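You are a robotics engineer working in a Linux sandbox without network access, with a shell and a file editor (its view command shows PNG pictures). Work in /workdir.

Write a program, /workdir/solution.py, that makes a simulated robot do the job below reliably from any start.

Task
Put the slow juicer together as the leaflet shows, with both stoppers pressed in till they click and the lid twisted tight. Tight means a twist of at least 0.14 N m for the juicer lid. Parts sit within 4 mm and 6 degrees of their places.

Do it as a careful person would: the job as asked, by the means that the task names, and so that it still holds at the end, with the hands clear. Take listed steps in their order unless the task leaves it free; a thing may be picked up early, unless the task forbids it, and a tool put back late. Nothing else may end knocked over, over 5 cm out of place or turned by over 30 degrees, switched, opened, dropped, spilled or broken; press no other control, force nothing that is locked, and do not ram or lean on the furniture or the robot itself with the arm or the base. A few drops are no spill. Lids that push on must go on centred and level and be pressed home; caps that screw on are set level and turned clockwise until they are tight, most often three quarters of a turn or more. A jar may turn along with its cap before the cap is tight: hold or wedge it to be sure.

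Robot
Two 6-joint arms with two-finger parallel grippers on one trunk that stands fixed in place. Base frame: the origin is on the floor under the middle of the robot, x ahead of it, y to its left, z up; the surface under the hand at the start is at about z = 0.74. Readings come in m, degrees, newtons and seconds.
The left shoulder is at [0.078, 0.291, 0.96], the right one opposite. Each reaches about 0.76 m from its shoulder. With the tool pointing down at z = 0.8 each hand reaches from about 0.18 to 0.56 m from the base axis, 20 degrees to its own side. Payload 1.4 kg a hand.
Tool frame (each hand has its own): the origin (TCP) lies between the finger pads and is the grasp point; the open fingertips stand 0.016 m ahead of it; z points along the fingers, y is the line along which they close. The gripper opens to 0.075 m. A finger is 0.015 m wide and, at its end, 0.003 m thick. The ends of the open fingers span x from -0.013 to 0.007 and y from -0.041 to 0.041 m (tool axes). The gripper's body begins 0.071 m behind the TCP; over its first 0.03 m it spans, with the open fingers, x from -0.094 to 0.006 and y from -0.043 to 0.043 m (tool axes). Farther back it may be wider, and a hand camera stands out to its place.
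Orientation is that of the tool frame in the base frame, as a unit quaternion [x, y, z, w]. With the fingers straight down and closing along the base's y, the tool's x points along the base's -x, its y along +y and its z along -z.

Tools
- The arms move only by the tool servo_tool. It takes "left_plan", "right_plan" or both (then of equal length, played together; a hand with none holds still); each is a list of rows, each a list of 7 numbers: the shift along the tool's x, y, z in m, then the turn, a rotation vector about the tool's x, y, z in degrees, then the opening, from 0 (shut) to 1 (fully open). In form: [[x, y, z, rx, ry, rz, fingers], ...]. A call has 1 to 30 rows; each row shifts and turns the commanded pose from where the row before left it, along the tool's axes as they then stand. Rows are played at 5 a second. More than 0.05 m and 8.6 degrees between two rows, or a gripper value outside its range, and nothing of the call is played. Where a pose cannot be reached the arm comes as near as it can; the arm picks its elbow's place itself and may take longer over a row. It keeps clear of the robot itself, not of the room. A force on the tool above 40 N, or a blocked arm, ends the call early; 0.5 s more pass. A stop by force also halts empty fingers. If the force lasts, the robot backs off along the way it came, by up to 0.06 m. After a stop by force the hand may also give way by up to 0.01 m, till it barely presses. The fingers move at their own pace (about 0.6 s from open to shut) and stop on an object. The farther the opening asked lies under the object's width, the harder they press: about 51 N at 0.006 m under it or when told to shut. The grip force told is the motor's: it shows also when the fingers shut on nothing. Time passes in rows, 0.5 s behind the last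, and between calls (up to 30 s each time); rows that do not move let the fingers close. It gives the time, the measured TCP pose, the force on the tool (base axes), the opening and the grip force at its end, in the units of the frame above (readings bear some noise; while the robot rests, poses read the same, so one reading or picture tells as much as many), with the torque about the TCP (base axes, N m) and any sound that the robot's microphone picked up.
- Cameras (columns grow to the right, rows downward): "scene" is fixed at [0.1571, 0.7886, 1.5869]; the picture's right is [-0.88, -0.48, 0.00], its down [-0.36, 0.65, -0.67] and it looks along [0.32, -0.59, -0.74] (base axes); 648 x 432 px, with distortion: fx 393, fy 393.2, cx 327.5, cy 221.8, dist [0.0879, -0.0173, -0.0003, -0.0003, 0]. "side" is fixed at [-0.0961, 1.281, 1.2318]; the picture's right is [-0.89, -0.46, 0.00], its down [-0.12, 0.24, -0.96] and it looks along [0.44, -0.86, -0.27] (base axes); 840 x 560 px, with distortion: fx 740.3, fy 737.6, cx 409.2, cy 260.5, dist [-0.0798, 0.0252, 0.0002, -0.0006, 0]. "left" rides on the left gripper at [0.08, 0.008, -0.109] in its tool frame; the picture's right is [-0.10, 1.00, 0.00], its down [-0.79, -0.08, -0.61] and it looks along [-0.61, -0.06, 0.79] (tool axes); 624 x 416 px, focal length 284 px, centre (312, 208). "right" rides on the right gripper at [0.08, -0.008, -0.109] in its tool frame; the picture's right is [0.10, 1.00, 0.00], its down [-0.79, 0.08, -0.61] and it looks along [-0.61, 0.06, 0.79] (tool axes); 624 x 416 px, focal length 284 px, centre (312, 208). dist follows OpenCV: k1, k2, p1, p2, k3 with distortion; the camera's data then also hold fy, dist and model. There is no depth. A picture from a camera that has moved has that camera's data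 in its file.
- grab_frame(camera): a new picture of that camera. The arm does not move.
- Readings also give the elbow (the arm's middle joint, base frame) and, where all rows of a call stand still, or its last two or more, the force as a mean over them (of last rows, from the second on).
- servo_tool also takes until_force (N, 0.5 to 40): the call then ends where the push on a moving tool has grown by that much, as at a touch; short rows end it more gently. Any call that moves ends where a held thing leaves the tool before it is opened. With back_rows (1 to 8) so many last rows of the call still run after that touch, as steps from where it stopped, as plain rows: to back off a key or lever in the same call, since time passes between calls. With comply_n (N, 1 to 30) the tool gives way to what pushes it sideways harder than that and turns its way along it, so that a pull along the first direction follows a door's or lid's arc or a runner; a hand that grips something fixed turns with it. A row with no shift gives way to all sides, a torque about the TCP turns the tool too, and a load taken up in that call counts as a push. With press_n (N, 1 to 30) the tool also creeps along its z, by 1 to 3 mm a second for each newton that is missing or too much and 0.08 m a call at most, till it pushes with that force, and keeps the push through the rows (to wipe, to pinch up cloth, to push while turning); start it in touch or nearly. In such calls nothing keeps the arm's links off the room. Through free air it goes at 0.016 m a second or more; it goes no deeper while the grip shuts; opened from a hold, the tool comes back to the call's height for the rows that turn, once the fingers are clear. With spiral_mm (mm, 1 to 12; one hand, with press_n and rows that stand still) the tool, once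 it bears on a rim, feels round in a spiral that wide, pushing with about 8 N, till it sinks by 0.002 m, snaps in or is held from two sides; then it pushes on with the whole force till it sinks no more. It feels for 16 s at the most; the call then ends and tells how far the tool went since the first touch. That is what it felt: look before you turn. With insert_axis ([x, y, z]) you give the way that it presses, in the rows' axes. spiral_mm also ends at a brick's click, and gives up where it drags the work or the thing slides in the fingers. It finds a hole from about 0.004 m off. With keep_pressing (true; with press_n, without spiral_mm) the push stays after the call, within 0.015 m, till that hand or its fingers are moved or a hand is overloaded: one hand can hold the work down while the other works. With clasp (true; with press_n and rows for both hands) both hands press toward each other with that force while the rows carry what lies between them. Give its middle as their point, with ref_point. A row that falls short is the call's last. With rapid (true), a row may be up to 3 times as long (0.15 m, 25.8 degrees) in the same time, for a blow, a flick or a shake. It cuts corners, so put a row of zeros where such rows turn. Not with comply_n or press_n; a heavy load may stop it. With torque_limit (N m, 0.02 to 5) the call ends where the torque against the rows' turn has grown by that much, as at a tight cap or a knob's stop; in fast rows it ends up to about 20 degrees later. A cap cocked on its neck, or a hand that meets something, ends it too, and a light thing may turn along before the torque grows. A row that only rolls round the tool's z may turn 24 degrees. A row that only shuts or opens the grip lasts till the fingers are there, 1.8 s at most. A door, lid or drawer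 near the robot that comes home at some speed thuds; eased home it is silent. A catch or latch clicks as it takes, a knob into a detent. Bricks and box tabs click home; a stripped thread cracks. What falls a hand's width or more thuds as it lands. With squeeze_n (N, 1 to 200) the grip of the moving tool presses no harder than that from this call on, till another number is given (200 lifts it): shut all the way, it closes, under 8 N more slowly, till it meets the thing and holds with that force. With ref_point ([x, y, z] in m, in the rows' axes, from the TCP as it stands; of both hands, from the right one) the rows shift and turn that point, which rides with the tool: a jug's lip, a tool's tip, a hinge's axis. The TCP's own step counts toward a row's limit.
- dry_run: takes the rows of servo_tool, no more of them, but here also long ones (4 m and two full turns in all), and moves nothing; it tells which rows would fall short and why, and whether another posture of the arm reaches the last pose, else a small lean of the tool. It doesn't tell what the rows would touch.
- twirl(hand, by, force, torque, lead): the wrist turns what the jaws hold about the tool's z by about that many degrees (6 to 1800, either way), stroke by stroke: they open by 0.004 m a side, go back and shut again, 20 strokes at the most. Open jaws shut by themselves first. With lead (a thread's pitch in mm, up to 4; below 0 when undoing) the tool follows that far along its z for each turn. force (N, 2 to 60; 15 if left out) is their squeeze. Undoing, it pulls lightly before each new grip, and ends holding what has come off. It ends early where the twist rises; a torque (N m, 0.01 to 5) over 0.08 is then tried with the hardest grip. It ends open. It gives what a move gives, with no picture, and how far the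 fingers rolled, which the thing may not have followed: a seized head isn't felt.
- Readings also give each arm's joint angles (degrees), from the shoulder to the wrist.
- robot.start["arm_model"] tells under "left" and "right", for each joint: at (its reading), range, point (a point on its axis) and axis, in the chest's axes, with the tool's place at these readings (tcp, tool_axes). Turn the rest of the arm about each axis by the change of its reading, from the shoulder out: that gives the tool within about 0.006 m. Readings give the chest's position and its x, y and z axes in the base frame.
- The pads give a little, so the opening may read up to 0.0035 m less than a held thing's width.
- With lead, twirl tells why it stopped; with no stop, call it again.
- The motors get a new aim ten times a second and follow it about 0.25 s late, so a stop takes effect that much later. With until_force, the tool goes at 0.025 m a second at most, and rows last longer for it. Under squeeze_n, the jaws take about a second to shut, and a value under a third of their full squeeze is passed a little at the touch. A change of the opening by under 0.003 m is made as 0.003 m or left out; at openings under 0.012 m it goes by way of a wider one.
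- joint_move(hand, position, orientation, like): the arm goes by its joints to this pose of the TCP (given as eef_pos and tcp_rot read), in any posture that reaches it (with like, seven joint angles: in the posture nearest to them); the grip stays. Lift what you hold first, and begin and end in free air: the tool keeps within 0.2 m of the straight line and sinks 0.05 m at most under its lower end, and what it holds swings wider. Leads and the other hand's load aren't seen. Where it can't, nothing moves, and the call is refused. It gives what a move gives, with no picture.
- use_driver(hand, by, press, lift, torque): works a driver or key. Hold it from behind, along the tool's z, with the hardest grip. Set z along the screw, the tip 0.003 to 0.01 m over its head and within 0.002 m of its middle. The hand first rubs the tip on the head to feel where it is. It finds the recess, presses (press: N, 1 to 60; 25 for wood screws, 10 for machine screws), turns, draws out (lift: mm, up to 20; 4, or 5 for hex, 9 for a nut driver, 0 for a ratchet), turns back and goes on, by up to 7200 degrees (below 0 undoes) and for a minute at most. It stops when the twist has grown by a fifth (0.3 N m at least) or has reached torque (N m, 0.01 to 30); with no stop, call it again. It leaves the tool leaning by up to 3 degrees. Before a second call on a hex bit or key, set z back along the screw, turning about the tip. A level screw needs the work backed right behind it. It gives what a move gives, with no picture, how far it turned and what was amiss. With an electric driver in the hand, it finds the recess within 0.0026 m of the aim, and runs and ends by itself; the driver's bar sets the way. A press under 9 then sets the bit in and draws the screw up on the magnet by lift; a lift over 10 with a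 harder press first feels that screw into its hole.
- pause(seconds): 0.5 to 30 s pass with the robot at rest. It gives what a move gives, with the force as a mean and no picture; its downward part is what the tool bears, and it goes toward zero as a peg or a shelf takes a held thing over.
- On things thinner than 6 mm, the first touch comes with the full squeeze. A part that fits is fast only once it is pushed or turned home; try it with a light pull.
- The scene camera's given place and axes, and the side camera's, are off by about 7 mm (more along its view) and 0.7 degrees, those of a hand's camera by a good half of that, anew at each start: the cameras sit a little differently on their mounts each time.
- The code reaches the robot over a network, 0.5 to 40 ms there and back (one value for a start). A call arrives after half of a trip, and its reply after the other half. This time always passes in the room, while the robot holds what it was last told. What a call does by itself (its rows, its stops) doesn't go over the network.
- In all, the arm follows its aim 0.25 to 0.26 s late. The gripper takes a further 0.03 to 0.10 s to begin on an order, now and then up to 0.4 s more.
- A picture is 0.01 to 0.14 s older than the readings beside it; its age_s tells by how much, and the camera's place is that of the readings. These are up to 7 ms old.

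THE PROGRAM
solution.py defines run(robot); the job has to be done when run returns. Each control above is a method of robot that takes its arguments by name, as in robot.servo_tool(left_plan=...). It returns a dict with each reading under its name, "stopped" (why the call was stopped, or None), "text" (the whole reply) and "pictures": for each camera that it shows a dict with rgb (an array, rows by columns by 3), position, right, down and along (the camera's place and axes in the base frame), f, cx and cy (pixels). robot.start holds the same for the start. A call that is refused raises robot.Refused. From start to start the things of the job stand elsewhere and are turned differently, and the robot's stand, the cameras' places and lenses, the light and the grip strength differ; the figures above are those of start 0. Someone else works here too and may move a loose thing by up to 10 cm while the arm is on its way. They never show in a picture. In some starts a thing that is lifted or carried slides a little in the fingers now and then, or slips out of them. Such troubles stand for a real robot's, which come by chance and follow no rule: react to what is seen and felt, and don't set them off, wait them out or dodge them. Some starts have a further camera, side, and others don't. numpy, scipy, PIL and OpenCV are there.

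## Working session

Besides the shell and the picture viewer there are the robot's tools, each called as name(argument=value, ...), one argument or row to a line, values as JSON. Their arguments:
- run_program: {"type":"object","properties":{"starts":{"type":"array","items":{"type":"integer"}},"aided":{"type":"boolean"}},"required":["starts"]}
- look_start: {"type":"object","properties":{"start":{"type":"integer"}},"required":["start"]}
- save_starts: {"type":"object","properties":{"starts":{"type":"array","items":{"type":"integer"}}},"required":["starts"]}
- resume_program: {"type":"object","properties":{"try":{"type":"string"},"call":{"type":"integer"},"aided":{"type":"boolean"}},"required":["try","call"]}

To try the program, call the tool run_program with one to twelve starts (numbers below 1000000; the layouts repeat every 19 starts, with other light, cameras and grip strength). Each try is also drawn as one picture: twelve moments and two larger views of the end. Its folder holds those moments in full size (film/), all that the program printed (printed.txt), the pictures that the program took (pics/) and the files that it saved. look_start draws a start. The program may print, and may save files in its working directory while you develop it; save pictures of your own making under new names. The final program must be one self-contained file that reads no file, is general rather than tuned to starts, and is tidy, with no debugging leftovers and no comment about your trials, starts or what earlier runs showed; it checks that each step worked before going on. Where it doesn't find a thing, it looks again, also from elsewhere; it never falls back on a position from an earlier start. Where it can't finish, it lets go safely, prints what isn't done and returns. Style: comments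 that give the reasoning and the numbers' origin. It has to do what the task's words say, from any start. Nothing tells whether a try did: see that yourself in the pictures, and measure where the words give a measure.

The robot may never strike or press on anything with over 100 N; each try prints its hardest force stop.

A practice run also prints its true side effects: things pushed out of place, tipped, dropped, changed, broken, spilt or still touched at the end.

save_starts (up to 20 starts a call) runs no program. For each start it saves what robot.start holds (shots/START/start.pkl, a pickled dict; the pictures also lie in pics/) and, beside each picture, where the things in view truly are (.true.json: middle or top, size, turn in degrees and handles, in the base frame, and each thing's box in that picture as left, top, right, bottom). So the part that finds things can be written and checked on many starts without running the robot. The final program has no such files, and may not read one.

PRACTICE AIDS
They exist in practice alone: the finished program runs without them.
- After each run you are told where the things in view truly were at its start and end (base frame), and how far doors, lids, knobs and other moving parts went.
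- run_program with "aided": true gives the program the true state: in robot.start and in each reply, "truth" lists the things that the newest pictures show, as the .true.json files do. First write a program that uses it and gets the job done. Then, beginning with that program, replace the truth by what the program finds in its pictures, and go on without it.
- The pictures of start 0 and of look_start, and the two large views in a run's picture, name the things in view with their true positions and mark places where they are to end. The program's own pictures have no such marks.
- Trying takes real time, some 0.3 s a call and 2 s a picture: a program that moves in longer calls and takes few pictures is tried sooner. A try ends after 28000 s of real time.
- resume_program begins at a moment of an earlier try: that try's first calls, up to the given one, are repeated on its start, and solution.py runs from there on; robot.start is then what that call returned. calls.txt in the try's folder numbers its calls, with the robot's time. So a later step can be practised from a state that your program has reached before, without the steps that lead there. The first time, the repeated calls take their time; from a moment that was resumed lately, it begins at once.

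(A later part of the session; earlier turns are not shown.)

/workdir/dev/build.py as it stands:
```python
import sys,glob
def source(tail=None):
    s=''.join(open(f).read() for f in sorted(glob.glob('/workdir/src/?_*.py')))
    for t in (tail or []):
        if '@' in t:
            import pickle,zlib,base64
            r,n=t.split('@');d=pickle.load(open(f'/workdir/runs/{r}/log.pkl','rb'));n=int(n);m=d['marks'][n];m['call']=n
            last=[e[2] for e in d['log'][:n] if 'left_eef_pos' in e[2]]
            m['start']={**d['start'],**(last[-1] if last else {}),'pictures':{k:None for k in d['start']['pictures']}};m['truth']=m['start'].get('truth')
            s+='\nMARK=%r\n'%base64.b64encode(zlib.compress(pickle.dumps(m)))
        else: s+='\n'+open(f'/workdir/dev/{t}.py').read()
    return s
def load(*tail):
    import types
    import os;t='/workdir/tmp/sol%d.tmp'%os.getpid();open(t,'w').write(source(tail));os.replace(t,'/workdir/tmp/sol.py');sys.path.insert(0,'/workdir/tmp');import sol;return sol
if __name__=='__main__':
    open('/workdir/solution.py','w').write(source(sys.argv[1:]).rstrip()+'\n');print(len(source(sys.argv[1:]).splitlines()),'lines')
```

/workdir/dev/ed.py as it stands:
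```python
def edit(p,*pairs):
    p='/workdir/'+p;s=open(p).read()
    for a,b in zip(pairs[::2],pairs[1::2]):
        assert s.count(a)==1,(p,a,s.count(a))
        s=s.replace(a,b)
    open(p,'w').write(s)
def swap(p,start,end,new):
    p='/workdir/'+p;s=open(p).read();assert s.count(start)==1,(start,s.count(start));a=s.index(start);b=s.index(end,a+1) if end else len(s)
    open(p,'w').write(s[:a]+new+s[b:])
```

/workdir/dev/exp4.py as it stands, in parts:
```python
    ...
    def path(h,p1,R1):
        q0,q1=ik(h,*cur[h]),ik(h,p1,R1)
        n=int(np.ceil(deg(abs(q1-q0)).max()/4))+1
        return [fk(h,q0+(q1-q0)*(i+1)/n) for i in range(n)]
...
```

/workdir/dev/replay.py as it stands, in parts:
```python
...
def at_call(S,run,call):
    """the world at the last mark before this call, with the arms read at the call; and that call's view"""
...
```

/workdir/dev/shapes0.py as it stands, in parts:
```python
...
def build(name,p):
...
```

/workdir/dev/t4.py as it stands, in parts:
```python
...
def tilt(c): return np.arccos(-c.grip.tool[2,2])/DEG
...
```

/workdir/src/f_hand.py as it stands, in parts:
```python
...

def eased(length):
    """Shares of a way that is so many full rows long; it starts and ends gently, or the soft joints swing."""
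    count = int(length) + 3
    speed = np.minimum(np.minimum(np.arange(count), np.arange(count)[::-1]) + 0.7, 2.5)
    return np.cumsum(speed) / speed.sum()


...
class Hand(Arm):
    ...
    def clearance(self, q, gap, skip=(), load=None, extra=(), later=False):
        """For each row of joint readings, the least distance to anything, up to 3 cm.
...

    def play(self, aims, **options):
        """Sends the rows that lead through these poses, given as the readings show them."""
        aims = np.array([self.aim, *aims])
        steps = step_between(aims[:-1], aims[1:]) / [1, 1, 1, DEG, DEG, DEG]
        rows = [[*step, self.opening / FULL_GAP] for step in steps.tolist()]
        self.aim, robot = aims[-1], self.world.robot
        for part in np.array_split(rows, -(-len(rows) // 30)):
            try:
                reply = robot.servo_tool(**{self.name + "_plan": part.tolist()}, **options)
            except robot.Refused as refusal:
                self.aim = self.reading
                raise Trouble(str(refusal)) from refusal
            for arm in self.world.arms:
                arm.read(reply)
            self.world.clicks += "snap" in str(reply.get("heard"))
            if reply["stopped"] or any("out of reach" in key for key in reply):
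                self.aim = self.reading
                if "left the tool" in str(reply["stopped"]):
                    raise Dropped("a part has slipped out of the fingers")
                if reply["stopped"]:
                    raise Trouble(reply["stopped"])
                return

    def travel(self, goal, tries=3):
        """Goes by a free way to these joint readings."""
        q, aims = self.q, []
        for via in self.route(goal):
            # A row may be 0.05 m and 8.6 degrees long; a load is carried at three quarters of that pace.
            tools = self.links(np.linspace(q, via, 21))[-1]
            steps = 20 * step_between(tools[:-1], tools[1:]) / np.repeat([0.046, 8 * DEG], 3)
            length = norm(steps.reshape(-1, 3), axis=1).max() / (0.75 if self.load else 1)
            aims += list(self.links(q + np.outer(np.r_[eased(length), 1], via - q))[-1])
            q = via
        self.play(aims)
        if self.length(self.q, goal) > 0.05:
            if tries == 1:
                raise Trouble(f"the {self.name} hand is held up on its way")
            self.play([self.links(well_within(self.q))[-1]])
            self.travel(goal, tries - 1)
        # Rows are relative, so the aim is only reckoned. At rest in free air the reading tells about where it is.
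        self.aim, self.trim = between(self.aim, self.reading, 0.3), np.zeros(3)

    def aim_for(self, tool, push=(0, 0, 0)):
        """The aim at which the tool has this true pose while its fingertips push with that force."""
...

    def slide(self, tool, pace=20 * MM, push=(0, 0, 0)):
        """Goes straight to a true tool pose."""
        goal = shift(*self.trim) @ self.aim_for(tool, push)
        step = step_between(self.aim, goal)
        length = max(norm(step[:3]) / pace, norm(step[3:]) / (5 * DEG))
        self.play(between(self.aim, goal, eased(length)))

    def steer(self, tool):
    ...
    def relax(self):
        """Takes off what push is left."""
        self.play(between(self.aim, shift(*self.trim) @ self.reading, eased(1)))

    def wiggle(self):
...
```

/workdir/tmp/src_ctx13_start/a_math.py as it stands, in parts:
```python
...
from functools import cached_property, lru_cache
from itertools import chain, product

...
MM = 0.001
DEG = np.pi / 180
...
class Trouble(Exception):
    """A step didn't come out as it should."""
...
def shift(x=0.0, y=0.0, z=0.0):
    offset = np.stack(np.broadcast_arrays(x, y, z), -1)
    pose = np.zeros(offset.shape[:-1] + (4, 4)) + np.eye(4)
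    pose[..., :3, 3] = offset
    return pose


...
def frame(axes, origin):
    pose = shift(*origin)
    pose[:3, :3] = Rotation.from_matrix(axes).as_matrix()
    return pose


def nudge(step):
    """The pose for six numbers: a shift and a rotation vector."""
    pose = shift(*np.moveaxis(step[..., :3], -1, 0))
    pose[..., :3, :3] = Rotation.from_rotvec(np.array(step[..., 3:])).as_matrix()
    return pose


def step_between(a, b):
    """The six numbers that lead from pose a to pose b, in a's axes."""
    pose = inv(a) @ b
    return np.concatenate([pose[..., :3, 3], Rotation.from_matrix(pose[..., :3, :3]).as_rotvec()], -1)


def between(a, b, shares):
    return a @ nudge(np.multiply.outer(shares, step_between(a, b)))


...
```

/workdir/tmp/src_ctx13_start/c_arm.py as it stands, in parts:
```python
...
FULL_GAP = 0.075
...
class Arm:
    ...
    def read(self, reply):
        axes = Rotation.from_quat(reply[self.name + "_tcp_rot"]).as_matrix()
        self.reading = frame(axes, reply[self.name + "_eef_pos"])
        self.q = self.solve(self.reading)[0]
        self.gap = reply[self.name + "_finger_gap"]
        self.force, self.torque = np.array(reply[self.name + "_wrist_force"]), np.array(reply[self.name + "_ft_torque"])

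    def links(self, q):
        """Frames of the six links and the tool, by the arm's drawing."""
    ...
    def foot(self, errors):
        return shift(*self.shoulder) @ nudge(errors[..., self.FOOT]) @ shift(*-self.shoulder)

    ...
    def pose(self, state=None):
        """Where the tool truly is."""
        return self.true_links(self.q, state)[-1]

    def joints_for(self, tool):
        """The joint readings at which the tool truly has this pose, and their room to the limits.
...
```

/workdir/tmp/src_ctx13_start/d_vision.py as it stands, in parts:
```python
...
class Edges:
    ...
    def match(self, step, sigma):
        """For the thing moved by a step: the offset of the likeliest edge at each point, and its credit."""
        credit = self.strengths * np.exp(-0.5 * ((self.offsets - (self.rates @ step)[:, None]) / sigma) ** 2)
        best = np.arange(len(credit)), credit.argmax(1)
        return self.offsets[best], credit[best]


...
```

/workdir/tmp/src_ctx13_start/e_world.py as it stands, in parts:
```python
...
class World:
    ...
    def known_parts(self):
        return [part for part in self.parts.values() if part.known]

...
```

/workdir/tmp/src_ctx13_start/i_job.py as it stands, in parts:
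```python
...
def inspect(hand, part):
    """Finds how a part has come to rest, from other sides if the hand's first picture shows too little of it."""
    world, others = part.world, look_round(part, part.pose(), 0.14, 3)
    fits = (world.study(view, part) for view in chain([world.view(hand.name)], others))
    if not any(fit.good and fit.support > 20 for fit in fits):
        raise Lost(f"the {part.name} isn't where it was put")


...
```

```bash
cd /workdir && awk '/== .* juice cup/,/== .* sieve/' runs/054_start158/trace.txt | grep -v "look" | cut -c1-150; awk '/== .* seal/,/== .* cage/' runs/054_start160/trace.txt | cut -c1-150
```

```text
== 116 juice cup right tilt35 cost1.5 
    held 132 q0.37 n69 j-1 L7  at[ 436. -532.   47.] err[-1 -2  9] foot35 tilt0 gap55.8
    held 134 q0.43 n71 j-1 L1  off[-2.6  1.  14.8] lean4 err[-1  0  5] foot15 tilt13 gap55.8
    held 139 q0.47 n71 j-1 L1  off[ 0.1 -0.3 11.9] lean1 err[-1  1  5] foot11 tilt13 gap55.8
    held 145 q0.51 n69 j-1 L1  off[1.  4.2 6.9] lean2 err[0 3 3] foot10 tilt10 gap55.8
  descend 145 False aside [0. 0.] F [ 2. -0.  6.]
    held 148 q0.57 n70 j-1 L1  off[-0.2 -4.   6.5] lean0 err[0 3 2] foot10 tilt9 gap55.8
    held 154 q0.70 n67 j-1 L1  off[1.1 3.3 0.5] lean1 err[ 1  4 -1] foot12 tilt1 gap55.8
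  descend 154 True aside [0. 0.] F [2. 0. 3.]
    seen 158 q0.50 n62 j-1 L1  off[ 0.9  3.6 -0.7] lean1 err[ 0  4 -2] foot12 tilt0
  moved 158 juice cup False
== 158 juice cup right tilt42 cost2.9 
    held 171 q0.52 n70 j-1 L1  off[ 0.2  4.  37.9] lean0 err[0 5 0] foot50 tilt0 gap55.8
    held 173 q0.56 n69 j-1 L1  off[-1.8  0.8 16.8] lean1 err[0 4 0] foot29 tilt1 gap55.8
    held 178 q0.55 n69 j-1 L1  off[ 0.1  0.6 12.3] lean1 err[ 1  4 -2] foot25 tilt0 gap55.8
    held 183 q0.35 n71 j-1 L1  off[2.2 4.9 1.6] lean2 err[ 0  7 -5] foot12 tilt8 gap55.8
  descend 183 True aside [0. 0.] F [1. 2. 3.]
    seen 187 q0.35 n65 j-1 L1  off[-0.1  4.5 -0.3] lean2 err[ 1  5 -4] foot9 tilt11
  moved 187 juice cup False
== 187 juice cup right tilt54 cost3.3 
    held 200 q0.60 n75 j-1 L1  off[-1.2 -3.5 43. ] lean7 err[1 3 1] foot47 tilt11 gap55.4
    held 202 q0.60 n75 j-1 L1  off[-0.6 -0.7 20. ] lean0 err[1 3 1] foot28 tilt4 gap55.4
    held 207 q0.60 n75 j-1 L1  off[-0.7 -0.1 10.8] lean0 err[1 3 1] foot18 tilt4 gap55.4
    held 212 q0.62 n71 j-1 L1  off[4.4 4.2 2.5] lean1 err[1 1 1] foot11 tilt3 gap55.1
  descend 212 False aside [0. 0.] F [-0.  1.  2.]
    held 215 q0.60 n74 j-1 L1  off[0.5 1.6 6.4] lean1 err[1 2 1] foot14 tilt4 gap55.1
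    held 219 q0.60 n74 j-1 L1  off[2.1 1.8 2.6] lean0 err[1 2 1] foot11 tilt3 gap55.1
  descend 219 False aside [0. 0.] F [0. 0. 1.]
    held 222 q0.61 n74 j-1 L1  off[-1.1 -1.5  8.2] lean0 err[1 2 1] foot16 tilt4 gap55.1
    held 228 q0.78 n66 j-1 L1  off[2.3 1.4 1.5] lean1 err[0 1 0] foot12 tilt1 gap54.7
  descend 228 True aside [-1.2 -1.3] F [2. 0. 2.]
    seen 232 q0.41 n61 j-1 L1  off[ 1.8  1.1 -0.5] lean0 err[ 0  2 -2] foot12 tilt0
  moved 232 juice cup True
== 232 sieve right tilt35 cost1.2 
== 157 seal left tilt10 cost8.7 via [280.  40.]
    look 159 q0.69 n53 j-1 L1  at[213.  19.  -0.] err[-2  1 -1] foot0 tilt0 gap43.0
    look 163 q0.61 n78 j-1 L1  at[213.  19.  -0.] err[-2  1 -1] foot0 tilt0 gap43.0
    look 166 q0.52 n86 j-1 L1  at[213.  19.  -0.] err[-2  1 -1] foot0 tilt0 gap43.0
    held 170 q0.77 n57 j-1 L1  at[212.  18.  37.] err[-2  0 -1] foot37 tilt0 gap24.8
    held 172 q0.71 n57 j-1 L1  at[280.  37.  33.] err[-1  0 -2] foot33 tilt1 gap24.8
    held 177 q0.71 n57 j-1 L1  at[280.  39.  10.] err[-1  1 -1] foot10 tilt3 gap24.8
    held 181 q0.69 n57 j-1 L1  at[280.  39.  -0.] err[-1  0 -1] foot0 tilt0 gap24.8
  descend 181 True aside [0. 0.] F [-1.  1.  3.]
    seen 185 q0.78 n56 j-1 L1  at[280.  39.   0.] err[-1  0 -1] foot0 tilt0
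  moved 185 seal False
== 185 seal right tilt30 cost3.1 
  !! 188 confirm Lost the seal isn't where it was
  spotted 192 seal True 0  at[278. 103.  -0.] err[  0 -15  -1] foot0 tilt0
== 192 seal right tilt30 cost3.0 
  !! 194 confirm Lost the seal isn't where it was
  spotted 198 seal True 0  at[277. 136.  -0.] err[-1  0 -1] foot0 tilt0
== 198 seal right tilt30 cost3.1 
    look 200 q0.76 n62 j-1 L1  at[277. 136.  -0.] err[-1  0 -1] foot0 tilt0 gap42.1
    look 204 q0.74 n66 j-1 L1  at[277. 136.  -0.] err[-1  0 -1] foot0 tilt0 gap42.1
    look 207 q0.68 n70 j-1 L1  at[277. 136.  -0.] err[-1  0 -1] foot0 tilt0 gap42.1
    held 212 q0.69 n42 j-1 L1  at[277. 135.  38.] err[ 0  1 -1] foot37 tilt0 gap24.8
    held 214 q0.62 n42 j-1 L1  off[ 1.1 -0.1 72. ] lean0 err[ 0 -1 -1] foot201 tilt1 gap24.8
    held 219 q0.62 n42 j-1 L1  off[ 0.1  0.5 35.2] lean0 err[ 0  0 -2] foot164 tilt1 gap24.8
    held 224 q0.54 n40 j-1 L1  off[ 0.2  0.7 24.2] lean0 err[ 0  0 -2] foot153 tilt2 gap24.8
  descend 224 True aside [0. 0.] F [-1. -0.  3.]
  finished 232 True  off[-5.6 -3.3 -8.9] lean2 err[ -5  -3 -10] foot129 tilt0 F [-1.  0. 23.] T [ 1.7 -1.   0.1]
    seen 236 q0.51 n52 j-1 L1  off[-0.2 -0.  -0.5] lean1 err[ 0  0 -1] foot129 tilt0
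  moved 236 seal True
== 236 cage right tilt35 cost2.5 
```

```bash
cd /workdir && cat > dev/t63.py <<'E'
import glob,re,numpy as np,collections
S=collections.defaultdict(list)
for f in sorted(glob.glob('/workdir/runs/0[3-9]*/trace.txt')):
    L=open(f).read().split('\n')
    for a,b in zip(L,L[1:]):
        m=re.match(r'\s+seen (\d+) q([\d.]+) n(\d+) j\S+ L(\w+)\s+off\[(.*?)\] lean(\d+) err\[(.*?)\] foot(\S+) tilt(\d+)',a)
        if m and 'moved' in b:
            w=b.split();S[' '.join(w[2:-1])].append((f.split('/')[-2],int(m[1]),float(m[2]),int(m[3]),m[4],np.array(m[5].split(),float),int(m[6]),np.array(m[7].split(),float),int(m[9]),w[-1]=='True'))
for n,v in S.items():
    q=np.array([x[2] for x in v]);print(n,len(v),'q pct',np.percentile(q,[0,5,25,50]).round(2),'not done',sum(not x[-1] for x in v))
    for x in v:
        if x[-1] and (x[8]>3 or np.linalg.norm(x[7])>4.5): print('    ',*x)
E
python3 dev/t63.py
```

```text
pulp cup 54 q pct [0.47 0.52 0.57 0.61] not done 0
juice cup 63 q pct [0.35 0.42 0.56 0.66] not done 8
sieve 54 q pct [0.45 0.47 0.55 0.59] not done 0
bowl 54 q pct [0.38 0.45 0.52 0.58] not done 0
seal 52 q pct [0.36 0.41 0.45 0.48] not done 0
     034_start4 282 0.45 55 1 [-0.5  0.2  0. ] 1 [ 0.  0. -1.] 180 True
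     037_start123 252 0.43 51 1 [-0.6  0.3  0.5] 1 [ 1.  0. -2.] 9 True
     040_start122 266 0.47 55 1 [-0.2  0.2 -0.1] 2 [ 0.  0. -1.] 180 True
cage 58 q pct [0.43 0.5  0.58 0.62] not done 5
     044_start5 686 0.43 469 1 [ 1.4 -0.3  2.9] 1 [1. 0. 2.] 180 True
screen 52 q pct [0.44 0.51 0.57 0.65] not done 0
auger 50 q pct [0.48 0.53 0.61 0.65] not done 0
hopper 51 q pct [0.47 0.54 0.59 0.64] not done 0
pusher 49 q pct [0.35 0.37 0.43 0.49] not done 0
```

```bash
cd /workdir && cat >> dev/t63.py <<'E'
print()
for n,v in S.items():
    e=np.array([np.linalg.norm(x[7][:2]) for x in v]);print(n,'err pct',np.percentile(e,[50,75,95,100]).round(1))
for x in S['juice cup']:
    if not x[-1]: print(*x)
E
python3 dev/t63.py | tail -19
```

```text
pulp cup err pct [1.  1.4 2.2 3. ]
juice cup err pct [  2.2   3.2   4.4 134.6]
sieve err pct [1.4 2.  3.  3.2]
bowl err pct [1.  1.  2.1 2.8]
seal err pct [0.  1.  1.2 1.4]
cage err pct [1.  1.  1.4 2.2]
screen err pct [1.  1.  1.7 3. ]
auger err pct [0.  1.  1.2 1.4]
hopper err pct [1.  1.7 2.2 4. ]
pusher err pct [1.  1.4 2.1 3.2]
032_start91 168 0.75 57 1 [ 2.2 -1.   3.3] 3 [0. 0. 2.] 0 False
033_start96 260 0.38 59 1 [ 9.2 -5.4  3.4] 13 [-133.   21.   29.] 88 False
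034_start7 241 0.69 50 1 [2.6 3.  0.6] 0 [2. 4. 0.] 0 False
036_start18 408 0.62 53 1 [4.  0.8 1.8] 0 [5. 0. 1.] 0 False
039_start119 129 0.42 42 1 [1.  3.4 0.1] 0 [ 1.  4. -1.] 0 False
041_start145 101 0.44 62 1 [ 2.4  3.8 -0.5] 0 [ 2.  3. -2.] 0 False
054_start158 158 0.5 62 1 [ 0.9  3.6 -0.7] 1 [ 0.  4. -2.] 0 False
054_start158 187 0.35 65 1 [-0.1  4.5 -0.3] 2 [ 1.  5. -4.] 11 False
```

```bash
cd /workdir && python3 - <<'E'
import sys;sys.path.insert(0,'dev')
from ed import *
edit('src/i_job.py',
'''    if not any(fit.good and fit.support > 20 for fit in fits):
''','''    wanted = 3 if part.name == "juice cup" else 1  # one picture leaves the clear cup's range in doubt by 4 mm
    if not list(islice((fit for fit in fits if fit.good and fit.support > 20), wanted)):
''')
edit('src/a_math.py','import chain, product','import chain, islice, product')
E
python3 dev/build.py aid rec trace; rm -f runs/049_*/log.pkl runs/054_start15[679]/log.pkl
```

```text
2384 lines
```

run_program(
  starts=[162,163,164,165,166,167],
  aided=true,
)

```text
start 162: the program ran to its end; ended at 909 s after 678 calls; force stops 0; side effects: none; picture: runs/055_start162/film.png
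truly, at the start (base frame, m): juicer base middle [0.549, 0.17, 0.818], turned 5.0 degrees; juice cup middle [0.407, -0.197, 0.783], turned -62.0 degrees; pulp cup middle [0.318, 0.246, 0.783], turned -34.0 degrees; cup sieve middle [0.344, 0.061, 0.752], turned -75.0 degrees; juicer bowl middle [0.53, 0.393, 0.769], turned -171.0 degrees; shaft seal middle [0.366, -0.106, 0.744], turned 148.0 degrees; wiper cage middle [0.331, 0.37, 0.773], turned 70.0 degrees; juicing screen middle [0.335, 0.601, 0.779], turned -145.0 degrees; auger middle [0.405, -0.358, 0.784], turned -77.0 degrees; hopper middle [0.548, -0.307, 0.762], turned -163.0 degrees; pusher middle [0.374, -0.03, 0.788], turned -5.0 degrees; spout stopper middle [0.555, 0.052, 0.75], turned -156.0 degrees; spout stopper middle [0.476, 0.017, 0.75], turned 45.0 degrees; juicer lid middle [0.533, -0.142, 0.792], turned 14.0 degrees
truly, at the end (base frame, m): juicer base middle [0.515, 0.177, 0.818], turned 3.0 degrees; juice cup middle [0.614, 0.181, 0.795], turned -48.0 degrees; pulp cup middle [0.417, 0.172, 0.795], turned -32.0 degrees; cup sieve middle [0.614, 0.181, 0.836], turned 7.0 degrees; juicer bowl middle [0.516, 0.177, 0.894], turned 2.0 degrees; wiper cage middle [0.515, 0.177, 0.902], turned 2.0 degrees; juicing screen middle [0.515, 0.177, 0.908], turned 146.0 degrees; auger middle [0.515, 0.177, 0.922], turned 6.0 degrees; hopper middle [0.516, 0.178, 1.027], turned -103.0 degrees; pusher middle [0.516, 0.177, 1.019], turned 26.0 degrees; spout stopper middle [0.436, 0.175, 0.896], turned -165.0 degrees; spout stopper middle [0.595, 0.179, 0.896], turned 77.0 degrees; juicer lid middle [0.516, 0.177, 0.967], turned -148.0 degrees
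<pulled 70 [511.9 180.8]> pulcup juicup [145 a part has slipped out of the fingers] <sought 160 sieve at[382.> sie bow? bow sea cag scr aug? aug pulsto juisto [499 a part has slipped out of the fingers] <sought 518 lid at[> lid hop? hop pus
all seated | calls 678 real 1131 cpu 158

start 163: the program ran to its end; ended at 632 s after 518 calls; force stops 0; side effects: none; picture: runs/055_start163/film.png
truly, at the start (base frame, m): juicer base middle [0.501, 0.04, 0.818], turned -89.0 degrees; juice cup middle [0.355, -0.394, 0.783], turned -177.0 degrees; pulp cup middle [0.367, 0.052, 0.783], turned -112.0 degrees; cup sieve middle [0.373, -0.115, 0.752], turned 153.0 degrees; juicer bowl middle [0.577, 0.321, 0.769], turned -111.0 degrees; shaft seal middle [0.282, 0.148, 0.744], turned 118.0 degrees; wiper cage middle [0.342, 0.299, 0.773], turned -119.0 degrees; juicing screen middle [0.376, 0.461, 0.779], turned -4.0 degrees; auger middle [0.301, -0.22, 0.784], turned 60.0 degrees; hopper middle [0.564, -0.391, 0.762], turned 162.0 degrees; pusher middle [0.275, -0.052, 0.788], turned -124.0 degrees; spout stopper middle [0.388, -0.201, 0.75], turned -2.0 degrees; spout stopper middle [0.271, -0.118, 0.75], turned -99.0 degrees; juicer lid middle [0.541, -0.208, 0.792], turned 24.0 degrees
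truly, at the end (base frame, m): juicer base middle [0.501, 0.04, 0.818], turned -89.0 degrees; juice cup middle [0.504, -0.057, 0.795], turned -95.0 degrees; cup sieve middle [0.503, -0.058, 0.836], turned -176.0 degrees; juicer bowl middle [0.501, 0.041, 0.894], turned -90.0 degrees; wiper cage middle [0.501, 0.041, 0.902], turned -91.0 degrees; juicing screen middle [0.502, 0.041, 0.908], turned -67.0 degrees; auger middle [0.501, 0.04, 0.921], turned 92.0 degrees; hopper middle [0.502, 0.042, 1.027], turned -157.0 degrees; pusher middle [0.502, 0.042, 1.019], turned -86.0 degrees; spout stopper middle [0.502, -0.039, 0.896], turned -89.0 degrees; juicer lid middle [0.501, 0.041, 0.967], turned -136.0 degrees
(cag-) (cag-) pulcup (cag+) juicup sie (cag-) (cag-) bow (cag-) sea cag scr aug pulsto juisto lid hop pus
all seated | calls 518 real 893 cpu 102

start 164: the program ran to its end; ended at 665 s after 530 calls; force stops 0; side effects: none; picture: runs/055_start164/film.png
truly, at the start (base frame, m): juicer base middle [0.57, 0.14, 0.818], turned -90.0 degrees; juice cup middle [0.439, -0.19, 0.783], turned -37.0 degrees; pulp cup middle [0.704, 0.134, 0.783], turned 145.0 degrees; cup sieve middle [0.416, 0.179, 0.752], turned 39.0 degrees; juicer bowl middle [0.615, 0.454, 0.769], turned -61.0 degrees; shaft seal middle [0.438, -0.082, 0.744], turned -57.0 degrees; wiper cage middle [0.416, 0.394, 0.773], turned -73.0 degrees; juicing screen middle [0.433, 0.543, 0.779], turned -90.0 degrees; auger middle [0.445, 0.022, 0.784], turned -72.0 degrees; hopper middle [0.653, -0.35, 0.762], turned 143.0 degrees; pusher middle [0.36, -0.238, 0.788], turned -87.0 degrees; spout stopper middle [0.522, -0.13, 0.75], turned 103.0 degrees; spout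 stopper middle [0.325, -0.167, 0.75], turned 29.0 degrees; juicer lid middle [0.639, -0.102, 0.792], turned -82.0 degrees
truly, at the end (base frame, m): juicer base middle [0.57, 0.14, 0.818], turned -90.0 degrees; juice cup middle [0.571, 0.043, 0.795], turned -6.0 degrees; pulp cup middle [0.571, 0.238, 0.795], turned 159.0 degrees; cup sieve middle [0.571, 0.044, 0.836], turned 39.0 degrees; juicer bowl middle [0.571, 0.141, 0.894], turned -91.0 degrees; wiper cage middle [0.57, 0.14, 0.902], turned -92.0 degrees; juicing screen middle [0.571, 0.139, 0.908], turned -150.0 degrees; auger middle [0.57, 0.14, 0.922], turned -85.0 degrees; hopper middle [0.571, 0.141, 1.027], turned -154.0 degrees; pusher middle [0.572, 0.141, 1.019], turned -46.0 degrees; spout stopper middle [0.57, 0.061, 0.896], turned 144.0 degrees; spout stopper middle [0.572, 0.221, 0.896], turned 28.0 degrees; juicer lid middle [0.571, 0.141, 0.967], turned 117.0 degrees
pulcup juicup sie bow sea cag scr aug pulsto juisto lid hop? hop pus
all seated | calls 530 real 886 cpu 101

start 165: the program ran to its end; ended at 239 s after 96 calls; force stops 1, the hardest at 47 N; side effects: none; picture: runs/055_start165/film.png
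truly, at the start (base frame, m): juicer base middle [0.57, -0.01, 0.818], turned -90.0 degrees; juice cup middle [0.473, -0.426, 0.783], turned -97.0 degrees; pulp cup middle [0.355, 0.111, 0.783], turned -87.0 degrees; cup sieve middle [0.427, -0.126, 0.752], turned -100.0 degrees; juicer bowl middle [0.807, 0.211, 0.769], turned 78.0 degrees; shaft seal middle [0.684, -0.133, 0.744], turned -140.0 degrees; wiper cage middle [0.482, 0.232, 0.773], turned 115.0 degrees; juicing screen middle [0.406, 0.391, 0.779], turned 70.0 degrees; auger middle [0.354, -0.284, 0.784], turned -87.0 degrees; hopper middle [0.63, -0.432, 0.762], turned 108.0 degrees; pusher middle [0.387, -0.418, 0.788], turned -179.0 degrees; spout stopper middle [0.336, -0.122, 0.75], turned -151.0 degrees; spout stopper middle [0.359, 0.018, 0.75], turned 104.0 degrees; juicer lid middle [0.527, -0.26, 0.792], turned -170.0 degrees
truly, at the end (base frame, m): juicer base middle [0.538, 0.021, 0.818], turned -79.0 degrees; juice cup middle [0.473, -0.426, 0.783], turned -97.0 degrees; pulp cup middle [0.355, 0.111, 0.783], turned -87.0 degrees; cup sieve middle [0.427, -0.126, 0.752], turned -100.0 degrees; juicer bowl middle [0.807, 0.211, 0.769], turned 78.0 degrees; shaft seal middle [0.684, -0.133, 0.744], turned -140.0 degrees; wiper cage middle [0.482, 0.232, 0.773], turned 115.0 degrees; juicing screen middle [0.406, 0.391, 0.779], turned 70.0 degrees; auger middle [0.354, -0.284, 0.784], turned -87.0 degrees; hopper middle [0.63, -0.432, 0.762], turned 108.0 degrees; pusher middle [0.387, -0.418, 0.788], turned -179.0 degrees; spout stopper middle [0.336, -0.122, 0.75], turned -151.0 degrees; spout stopper middle [0.359, 0.018, 0.75], turned 104.0 degrees; juicer lid middle [0.527, -0.26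, 0.792], turned -170.0 degrees; juicer leaflet middle [0.86, -0.172, 0.873], turned -94.0 degrees
Giving up, as the pulp cup doesn't get into its place. Not done: pulp cup, juice cup, sieve, bowl, seal, cage, screen, auger, pulp stopper, juice stopper, lid, hopper, pusher
[62 row 2 steps farther than a row can; nothing moved] [63 row 1 steps farther than a row can; nothing moved] [64 stopped in row 14 (left hand): the force on the tool passed ] [66 the base isn't where it was] (bas+) [70 the left hand finds no free way] [72 the left hand finds no free way] [74 the left hand finds no free way] [76 the left hand finds no free way] [78 the left hand finds no free way] [80 the left hand finds no free way] [82 the left hand finds no free way] [84 the left hand finds no free way] [86 the left hand finds no free way] [88 the left hand finds no free way] [90 the left hand finds no free way] [92 the left hand finds no free way] [94 the pulp cup doesn't get into its place]
OFF pulp cup[ -24.7 -162.5  -12. ] t0 y0; juice cup[ 327.8 -149.1  -12. ] t0 y0; sieve[  24.5 -137.   -84. ] t0 y0 | calls 94 real 381 cpu 157

start 166: the program ran to its end; ended at 649 s after 510 calls; force stops 0; side effects: none; picture: runs/055_start166/film.png
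truly, at the start (base frame, m): juicer base middle [0.471, 0.059, 0.818], turned -86.0 degrees; juice cup middle [0.349, -0.299, 0.783], turned 127.0 degrees; pulp cup middle [0.234, 0.154, 0.783], turned 73.0 degrees; cup sieve middle [0.318, -0.031, 0.752], turned 171.0 degrees; juicer bowl middle [0.694, 0.221, 0.769], turned 48.0 degrees; shaft seal middle [0.45, -0.119, 0.744], turned 96.0 degrees; wiper cage middle [0.377, 0.28, 0.773], turned -72.0 degrees; juicing screen middle [0.423, 0.473, 0.779], turned -110.0 degrees; auger middle [0.397, -0.2, 0.784], turned -20.0 degrees; hopper middle [0.556, -0.367, 0.762], turned -18.0 degrees; pusher middle [0.299, -0.181, 0.788], turned -103.0 degrees; spout stopper middle [0.339, -0.124, 0.75], turned -73.0 degrees; spout stopper middle [0.422, -0.273, 0.75], turned -126.0 degrees; juicer lid middle [0.567, -0.202, 0.792], turned 99.0 degrees
truly, at the end (base frame, m): juicer base middle [0.471, 0.059, 0.818], turned -86.0 degrees; juice cup middle [0.48, -0.037, 0.795], turned -168.0 degrees; pulp cup middle [0.465, 0.157, 0.795], turned 71.0 degrees; cup sieve middle [0.48, -0.037, 0.836], turned -174.0 degrees; juicer bowl middle [0.472, 0.061, 0.894], turned -87.0 degrees; wiper cage middle [0.472, 0.06, 0.902], turned -87.0 degrees; juicing screen middle [0.472, 0.059, 0.908], turned 169.0 degrees; auger middle [0.471, 0.06, 0.922], turned -22.0 degrees; hopper middle [0.472, 0.061, 1.027], turned 35.0 degrees; pusher middle [0.472, 0.061, 1.019], turned -70.0 degrees; spout stopper middle [0.467, 0.14, 0.896], turned -89.0 degrees; spout stopper middle [0.476, -0.019, 0.896], turned -52.0 degrees; juicer lid middle [0.472, 0.061, 0.967], turned -67.0 degrees
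[40 the pulp cup isn't where it was] (pul+) pulcup (cag+) juicup sie bow sea cag scr aug pulsto juisto lid hop pus
OFF juice cup[-2.2  2.3  0. ] t0 y0; sieve[-2.2  2.3 -0. ] t0 y0 | calls 510 real 884 cpu 112

start 167: the program ran to its end; ended at 809 s after 641 calls; force stops 0; side effects: none; picture: runs/055_start167/film.png
truly, at the start (base frame, m): juicer base middle [0.621, 0.042, 0.818], turned 1.0 degrees; juice cup middle [0.577, -0.338, 0.783], turned -75.0 degrees; pulp cup middle [0.326, -0.199, 0.783], turned -99.0 degrees; cup sieve middle [0.327, -0.054, 0.752], turned 159.0 degrees; juicer bowl middle [0.712, 0.285, 0.769], turned 178.0 degrees; shaft seal middle [0.419, -0.272, 0.744], turned -45.0 degrees; wiper cage middle [0.418, 0.274, 0.773], turned 5.0 degrees; juicing screen middle [0.49, 0.454, 0.779], turned -140.0 degrees; auger middle [0.365, 0.075, 0.784], turned 49.0 degrees; hopper middle [0.477, -0.485, 0.762], turned 124.0 degrees; pusher middle [0.492, -0.369, 0.788], turned 129.0 degrees; spout stopper middle [0.376, -0.394, 0.75], turned 72.0 degrees; spout stopper middle [0.353, -0.345, 0.75], turned 106.0 degrees; juicer lid middle [0.478, -0.131, 0.792], turned 97.0 degrees
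truly, at the end (base frame, m): juicer base middle [0.473, 0.086, 0.818], turned -7.0 degrees; juice cup middle [0.572, 0.076, 0.795], turned -21.0 degrees; pulp cup middle [0.377, 0.097, 0.795], turned -65.0 degrees; cup sieve middle [0.572, 0.075, 0.836], turned -169.0 degrees; juicer bowl middle [0.472, 0.087, 0.894], turned -8.0 degrees; wiper cage middle [0.472, 0.086, 0.902], turned -8.0 degrees; juicing screen middle [0.472, 0.087, 0.908], turned 177.0 degrees; auger middle [0.473, 0.087, 0.921], turned 47.0 degrees; hopper middle [0.472, 0.087, 1.027], turned -168.0 degrees; pusher middle [0.472, 0.087, 1.019], turned -179.0 degrees; spout stopper middle [0.551, 0.076, 0.896], turned 174.0 degrees; spout stopper middle [0.393, 0.098, 0.896], turned 128.0 degrees; juicer lid middle [0.472, 0.087, 0.967], turned -71.0 degrees
aug? <pulled 112 [476.3 87.1]> pulcup juicup sie bow? bow sea [311 the cage isn't where it was] (cag+) cag scr aug pulsto juisto? juisto lid hop pus
all seated | calls 641 real 1001 cpu 123
```

```bash
cd /workdir && head -30 runs/055_start165/trace.txt | cut -c1-220; cat dev/calls.py; python3 dev/calls.py 055_start165 50 66 base
```

```text
== 38 draw side -1 [-0.6 -0.8 -0. ] 7 [] over20
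    look 40 q0.70 n306 j-1 L1  err[0 0 0] foot0 tilt0 gap20.3
    look 44 q0.66 n267 j-1 L1  err[0 0 0] foot0 tilt0 gap20.3
    look 47 q0.61 n242 j-1 L1  err[0 0 0] foot0 tilt0 gap20.2
  !! 62 pull Trouble row 2 steps farther than a row can; nothing moved
== 62 draw side -1 [-0.5 -0.9 -0. ] 7 [] over16
  !! 63 pull Trouble row 1 steps farther than a row can; nothing moved
== 63 draw side -1 [-0.5 -0.9 -0. ] 7 [] over16
   [64] stopped in row 14 (left hand): the force on the tool passed its limit at 47 N (the reading 
  !! 64 pull Trouble stopped in row 14 (left hand): the force on the tool passed its limit at 47 N (the readings are from after the stop); the commanded pose is now the measured one
== 64 draw side -1 [-0.5 -0.9 -0. ] 7 [] over16
  !! 66 confirm Lost the base isn't where it was
  spotted 70 base True 0  err[0 0 0] foot0 tilt0
== 70 pulp cup left tilt35 cost1.3 
  !! 70 take NoWay the left hand finds no free way
== 72 pulp cup left tilt42 cost1.7 
  !! 72 take NoWay the left hand finds no free way
== 74 pulp cup left tilt54 cost2.4 
  !! 74 take NoWay the left hand finds no free way
== 76 pulp cup left tilt59 cost2.1 
  !! 76 take NoWay the left hand finds no free way
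== 78 pulp cup left tilt50 cost2.3 
  !! 78 take NoWay the left hand finds no free way
== 80 pulp cup left tilt57 cost2.2 
  !! 80 take NoWay the left hand finds no free way
== 82 pulp cup left tilt19 cost1.5 
  !! 82 take NoWay the left hand finds no free way
== 84 pulp cup left tilt22 cost2.5 
  !! 84 take NoWay the left hand finds no free way
== 86 pulp cup left tilt27 cost2.1 
import sys,pickle,numpy as np
np.set_printoptions(precision=1,suppress=True,linewidth=200)
d=pickle.load(open(f'runs/{sys.argv[1]}/log.pkl','rb'));a,b=int(sys.argv[2]),int(sys.argv[3]);names=sys.argv[4:]
for i,(n,k,r) in enumerate(d['log'],1):
    if a<=i<=b:
        s='%d %s'%(i,n[:5])
        for h in('left','right'):
            if h+'_plan' in k: s+=' %s%d pos%s gap%.1f/%.0fN F%s Tz%.2f'%(h[0],len(k[h+'_plan']),(np.array(r[h+'_eef_pos'])-[0,0,.74])*1000,r[h+'_finger_gap']*1000,r[h+'_finger_force'],np.round(r[h+'_wrist_force']).astype(int),r[h+'_ft_torque'][2])
        for t in r.get('truth') or []:
            if any(x in t['name'] for x in names): s+=' | %s %s %.0f/%s y%.0f'%(t['name'][-5:],(np.array(t['centre'][:2])*1000).astype(int),(t['foot_top_z'][0]-.74)*1000,t['tilt'],t['yaw'])
        print(s,r.get('heard') or '',(r.get('stopped') or '')[15:60])
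50 servo l1 pos[556.8 114.8  28.6] gap5.3/58N F[ 1 -1  7] Tz-0.04 |  base [570 -10] 0/0 y-90  
51 servo l11 pos[553.7 118.1  27.9] gap5.2/58N F[10 -7  3] Tz-0.16 |  base [570 -10] 0/0 y-90  
52 servo l4 pos[552.9 118.7  27.5] gap5.2/58N F[ 7 -6  1] Tz-0.21 |  base [570 -10] 0/0 y-90  
53 servo l4 pos[546.5 121.   27.8] gap5.2/58N F[ 8 -8  3] Tz-0.18 |  base [567  -8] 0/0 y-88  
54 servo l4 pos[544.6 122.4  27.4] gap5.2/58N F[  8 -10   3] Tz-0.12 |  base [566  -8] 0/0 y-88  
55 servo l4 pos[540.  123.9  25.6] gap5.0/58N F[ 10 -10   5] Tz-0.09 |  base [565  -7] 0/0 y-87  
56 servo l4 pos[531.7 127.   26. ] gap5.0/58N F[ 10 -11   5] Tz-0.06 |  base [561  -3] 0/0 y-86  
57 servo l4 pos[523.6 131.4  25.6] gap5.0/58N F[  8 -11   4] Tz-0.03 |  base [556   1] 0/0 y-84  
58 servo l4 pos[516.3 135.2  26.1] gap5.0/58N F[ 11 -13   6] Tz-0.04 |  base [552   5] 0/0 y-83  
59 servo l4 pos[511.4 138.1  25.8] gap5.0/58N F[  7 -13   5] Tz0.09 |  base [549   9] 0/0 y-82  
60 servo l4 pos[505.7 141.8  26.1] gap5.0/58N F[ 12 -15   7] Tz0.02 |  base [546  12] 0/0 y-81  
61 servo l4 pos[498.7 146.5  25.9] gap4.9/58N F[ 12 -14   7] Tz0.01 |  base [541  17] 0/0 y-80  
62 servo l4 pos[493.3 149.6  25.6] gap4.9/58N F[ 10 -13   6] Tz0.09 |  base [538  21] 0/0 y-79  
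63 servo l6 pos[480.5 160.9  41.7] gap19.9/0N F[ 3 -1 -1] Tz0.03 |  base [538  21] 0/0 y-79  
64 servo l17 pos[473.1  66.7 109.8] gap19.9/0N F[-3  2  1] Tz0.00 |  base [538  21] 0/0 y-79  14 (left hand): the force on the tool passed 
65 servo l14 pos[557.9 117.8  79.5] gap19.9/0N F[-3  1  0] Tz0.00 |  base [538  21] 0/0 y-79  
66 grab_ |  base [538  21] 0/0 y-79  
```

```bash
cd /workdir && python3 - <<'E'
import sys;sys.path.insert(0,'dev')
from ed import *
swap('src/f_hand.py','    def play(self, aims','            for arm in self.world.arms:\n                arm.read(reply)','''    def play(self, aims, **options):
        """Sends the rows that lead through these poses, given as the readings show them."""
        way, robot = [self.aim], self.world.robot
        for aim in aims:
            count = int(rows_for(way[-1], aim, 0.049, 8.5 * DEG)) + 1  # a row may be 0.05 m and 8.6 degrees long
            way += list(between(way[-1], aim, np.arange(1, count + 1) / count))
        for part in np.array_split(way[1:], -(-(len(way) - 1) // 30)):
            steps = step_between(np.array([self.aim, *part[:-1]]), part) / [1, 1, 1, DEG, DEG, DEG]
            rows = [[*step, self.opening / FULL_GAP] for step in steps.tolist()]
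            try:
                reply = robot.servo_tool(**{self.name + "_plan": rows}, **options)
            except robot.Refused as refusal:
                raise Trouble(str(refusal)) from refusal
            self.aim = part[-1]
''')
edit('src/f_hand.py',
'''def eased(length):''','''def rows_for(a, b, pace, turn_pace):
    """How many rows long the way between two poses is, at these paces."""
    step = step_between(a, b)
    return np.maximum(norm(step[..., :3], axis=-1) / pace, norm(step[..., 3:], axis=-1) / turn_pace)


def eased(length):''',
'''            # A row may be 0.05 m and 8.6 degrees long; a load is carried at three quarters of that pace.
            tools = self.links(np.linspace(q, via, 21))[-1]
            steps = 20 * step_between(tools[:-1], tools[1:]) / np.repeat([0.046, 8 * DEG], 3)
            length = norm(steps.reshape(-1, 3), axis=1).max() / (0.75 if self.load else 1)
''','''            # The empty hand goes nearly as fast as the rows allow, a load at three quarters of that.
            tools = self.links(np.linspace(q, via, 21))[-1]
            length = 20 * rows_for(tools[:-1], tools[1:], 0.046, 8 * DEG).max() / (0.75 if self.load else 1)
''',
'''    def slide(self, tool, pace=20 * MM, push=(0, 0, 0)):
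        """Goes straight to a true tool pose."""
        goal = shift(*self.trim) @ self.aim_for(tool, push)
        step = step_between(self.aim, goal)
        length = max(norm(step[:3]) / pace, norm(step[3:]) / (5 * DEG))
        self.play(between(self.aim, goal, eased(length)))
''','''    def glide(self, aim, pace=20 * MM):
        goal = shift(*self.trim) @ aim
        self.play(between(self.aim, goal, eased(rows_for(self.aim, goal, pace, 5 * DEG))))

    def slide(self, tool, pace=20 * MM, push=(0, 0, 0)):
        """Goes straight to a true tool pose."""
        self.glide(self.aim_for(tool, push), pace)
''',
'''        self.play(between(self.aim, shift(*self.trim) @ self.reading, eased(1)))
''','''        self.glide(self.reading)
''')
E
cat dev/t50.py | head -40; cat dev/replay.py | head -50
```

```text
from t48 import *
globals().update({k:v for k,v in vars(S).items() if not k.startswith('__')})
for pat in sys.argv[1:]:
    W,p,views,T,last=case(glob.glob('/workdir/tmp/cases/*%s*'%pat)[0],8)
    find(p,views,likely_poses(p,views,around(p),True),.3);line=pat
    for q in W.parts.values():
        if not q.known: q.put(shift(2,0,TABLE),STANDING)
    for j in range(4):
        t0=time.time()
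        try: c=plan_carry(p)
        except NoWay: line+=' NW';break
        if not np.isfinite(c.cost): line+=' XXX';break
        line+=' %s w%.0f t%.0f/%.0f (%.0fs)'%(c.hand.name[0],c.grip.width*1000,np.arccos(-c.grasp(p)[2,2])/DEG,c.cost,time.time()-t0)
        if c.spot is None: break
        line+='>' if lean_of(c.spot)<.1 else '~';p.put(c.goal(p),STANDING)
    print(line)
import sys,pickle,glob,cv2,numpy as np
sys.path.insert(0,'/workdir/dev');sys.path.insert(0,'/workdir')
class Fake:
    def __init__(s,start): s.start=start
def survey(S,start):
    """world + views from a recorded survey"""
    d=pickle.load(open(glob.glob(f'/workdir/runs/01[78]_start{start}/log.pkl')[0],'rb'))
    W=S.World(Fake(d['start']));views=[];truth={}
    for h in W.arms:
        W.fit_fingers(W.view(h.name,d['start']['pictures'][h.name]))
    for t in d['start']['truth']: truth[(t['name'],tuple(t['centre']))]=t
    for n,k,r in d['log']:
        if 'left_eef_pos' in r:
            for h in W.arms: h.read(r)
        for t in r.get('truth') or []: truth[(t['name'],tuple(t['centre']))]=t
        for c,p in r['pictures'].items():
            p=dict(p,rgb=cv2.imdecode(p['rgb'],1));v=W.view(c,p);v.rgb=p['rgb'];views.append(v)
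    return W,views,list(truth.values())
class Replay:
    """plays a recorded try back from a mark, whatever the program asks"""
    def __init__(s,d,n): s.d=d;s.n=n;s.start=d['start']
    def __getattr__(s,name):
        def call(**k):
            nm,kk,r=s.d['log'][s.n];s.n+=1
            assert nm==name,(s.n,nm,name)
            return dict(r,pictures={c:dict(p,rgb=cv2.imdecode(p['rgb'],1)) for c,p in r['pictures'].items()})
        return call
def at_call(S,run,call):
    """the world at the last mark before this call, with the arms read at the call; and that call's view"""
    d=pickle.load(open(f'/workdir/runs/{run}/log.pkl','rb'));n=max(k for k in d['marks'] if k<call);m=d['marks'][n]
    W=S.World(Fake(d['start']));W.table=m['table'];W.state=m['state'];W.covariance=m['cov'];by={**W.parts,**{a.name:a for a in W.arms},None:None}
    for k,x in m['parts'].items(): vars(W.parts[k]).update(x,parent=by[x['parent']])
    for a in W.arms: x=m['arms'][a.name];vars(a).update(x,load=by[x['load']])
    last=[e[2] for e in d['log'][:call] if 'left_eef_pos' in e[2]][-1]
    for a in W.arms: a.read(last)
    v=None
    for c,p in d['log'][call-1][2]['pictures'].items():
        p=dict(p,rgb=cv2.imdecode(p['rgb'],1));v=W.view(c,p);v.rgb=p['rgb']
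    return W,v,d
def replay_from(S,run,call):
    """the world at the mark before this call, wired to the recorded replies"""
    d=pickle.load(open(f'/workdir/runs/{run}/log.pkl','rb'));n=max(k for k in d['marks'] if k<call);m=d['marks'][n]
    R=Replay(d,n);R.Refused=KeyError;W=S.World(R);W.table=m['table'];W.state=m['state'];W.covariance=m['cov'];by={**W.parts,**{a.name:a for a in W.arms},None:None}
    for k,x in m['parts'].items(): vars(W.parts[k]).update(x,parent=by[x['parent']])
    last=[e[2] for e in d['log'][:n] if 'left_eef_pos' in e[2]][-1]
    for a in W.arms: x=m['arms'][a.name];vars(a).update(x,load=by[x['load']]);a.read(last)
    return W,R,next(W.parts[k] for k in S.STEPS if not W.parts[k].done)
class Loose(Replay):
    """like Replay, but the number of plain moves between two pictures or finger orders may differ"""
    def __getattr__(s,name):
```

```bash
cd /workdir/dev && cat > t64.py <<'E'
import build,replay,numpy as np
S=build.load();globals().update({k:v for k,v in vars(S).items() if not k.startswith('__')})
np.set_printoptions(precision=1,suppress=True,linewidth=200)
W,v,d=replay.at_call(S,'055_start165',71)
h=W.arms[0];print('q',h.q/DEG,'pose',h.pose()[:3,3]*1000,'aim off',step_between(h.aim,h.reading)/[MM,MM,MM,DEG,DEG,DEG])
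print('clear',h.clearance(h.q[None],h.gap)*1000,[ (p.name,(h.clearance(h.q[None],h.gap,skip=[p])*1000).round(1)) for p in W.known_parts() if h.clearance(h.q[None],h.gap,skip=[p])[0]!=h.clearance(h.q[None],h.gap)[0]])
for mv in backed_off,raised:
    q,room=h.joints_for(np.array([mv(h.pose(),x*MM) for x in range(0,100,10)]));print(h.clearance(q,h.gap)*1000,room/DEG)
# size of the steps in the pull
from scipy.spatial.transform import Rotation as R
for run in '055_start165','055_start162','055_start167','054_start158','054_start161':
    import pickle;d=pickle.load(open(f'/workdir/runs/{run}/log.pkl','rb'));out=[]
    for hand in 'left','right':
        cmd=frame(R.from_quat(d['start'][hand+'_tcp_rot']).as_matrix(),d['start'][hand+'_eef_pos'])
        for i,(n,k,r) in enumerate(d['log'][:115],1):
            if hand+'_plan' in k:
                for row in k[hand+'_plan']: cmd=cmd@nudge(np.array(row[:6])*[1,1,1,DEG,DEG,DEG])
                s=step_between(cmd,frame(R.from_quat(r[hand+'_tcp_rot']).as_matrix(),r[hand+'_eef_pos']))
                if r[hand+'_finger_force']>50: out.append('%.0f/%.0f/%.0f'%(norm(s[:3])*1000,norm(s[3:])/DEG,norm(r[hand+'_wrist_force'])))
    print(run,' '.join(out))
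E
OMP_NUM_THREADS=1 timeout 500 python3 t64.py
```

```text
q [20.1 59.  52.5 51.4 96.9 27. ] pose [557.4 121.6 819.2] aim off [-1.2  0.5 -0.3 -0.1 -0.2  0.1]
clear [2.5] [('base', array([30.]))]
[ 2.5  3.   5.5  8.8 12.1 15.4 19.2 22.5 25.8 30. ] [17.9 17.4 16.7 16.  15.1 14.  12.8 11.5 10.1  8.5]
[ 2.5  3.3  6.2  9.9 13.7 17.5 21.9 25.7 30.  30. ] [17.9 16.4 14.8 13.1 11.2  9.3  7.2  5.   2.6  0.2]
055_start165 6/1/7 49/11/12 59/14/9 63/15/12 72/17/13 79/19/15 81/20/16 82/20/14 84/21/18 90/22/16 94/23/20 95/23/19 100/25/17
055_start162 9/1/5 35/8/10 43/10/14 49/12/15 56/13/16 59/14/16 61/14/15 63/15/15 64/15/16 64/15/16 9/2/6
055_start167 6/1/6 38/9/9 46/11/15 52/13/15 57/14/14 64/16/17 66/16/15 65/16/13 69/17/19 70/17/15 67/17/14 68/16/16 68/17/15 67/16/17 68/17/17 69/17/17 69/17/18 68/17/18 69/17/19 66/17/17 67/17/19 67/17/17 66/17/17 10/2/3
054_start158 6/1/2 47/11/7 49/11/13 49/11/13 50/11/12 55/12/9 58/13/13 5/1/4
054_start161 5/1/7 49/11/10 59/14/10 69/16/15 76/18/15 83/19/12 88/21/17 91/22/15 94/22/18 99/24/21 11/2/8
```

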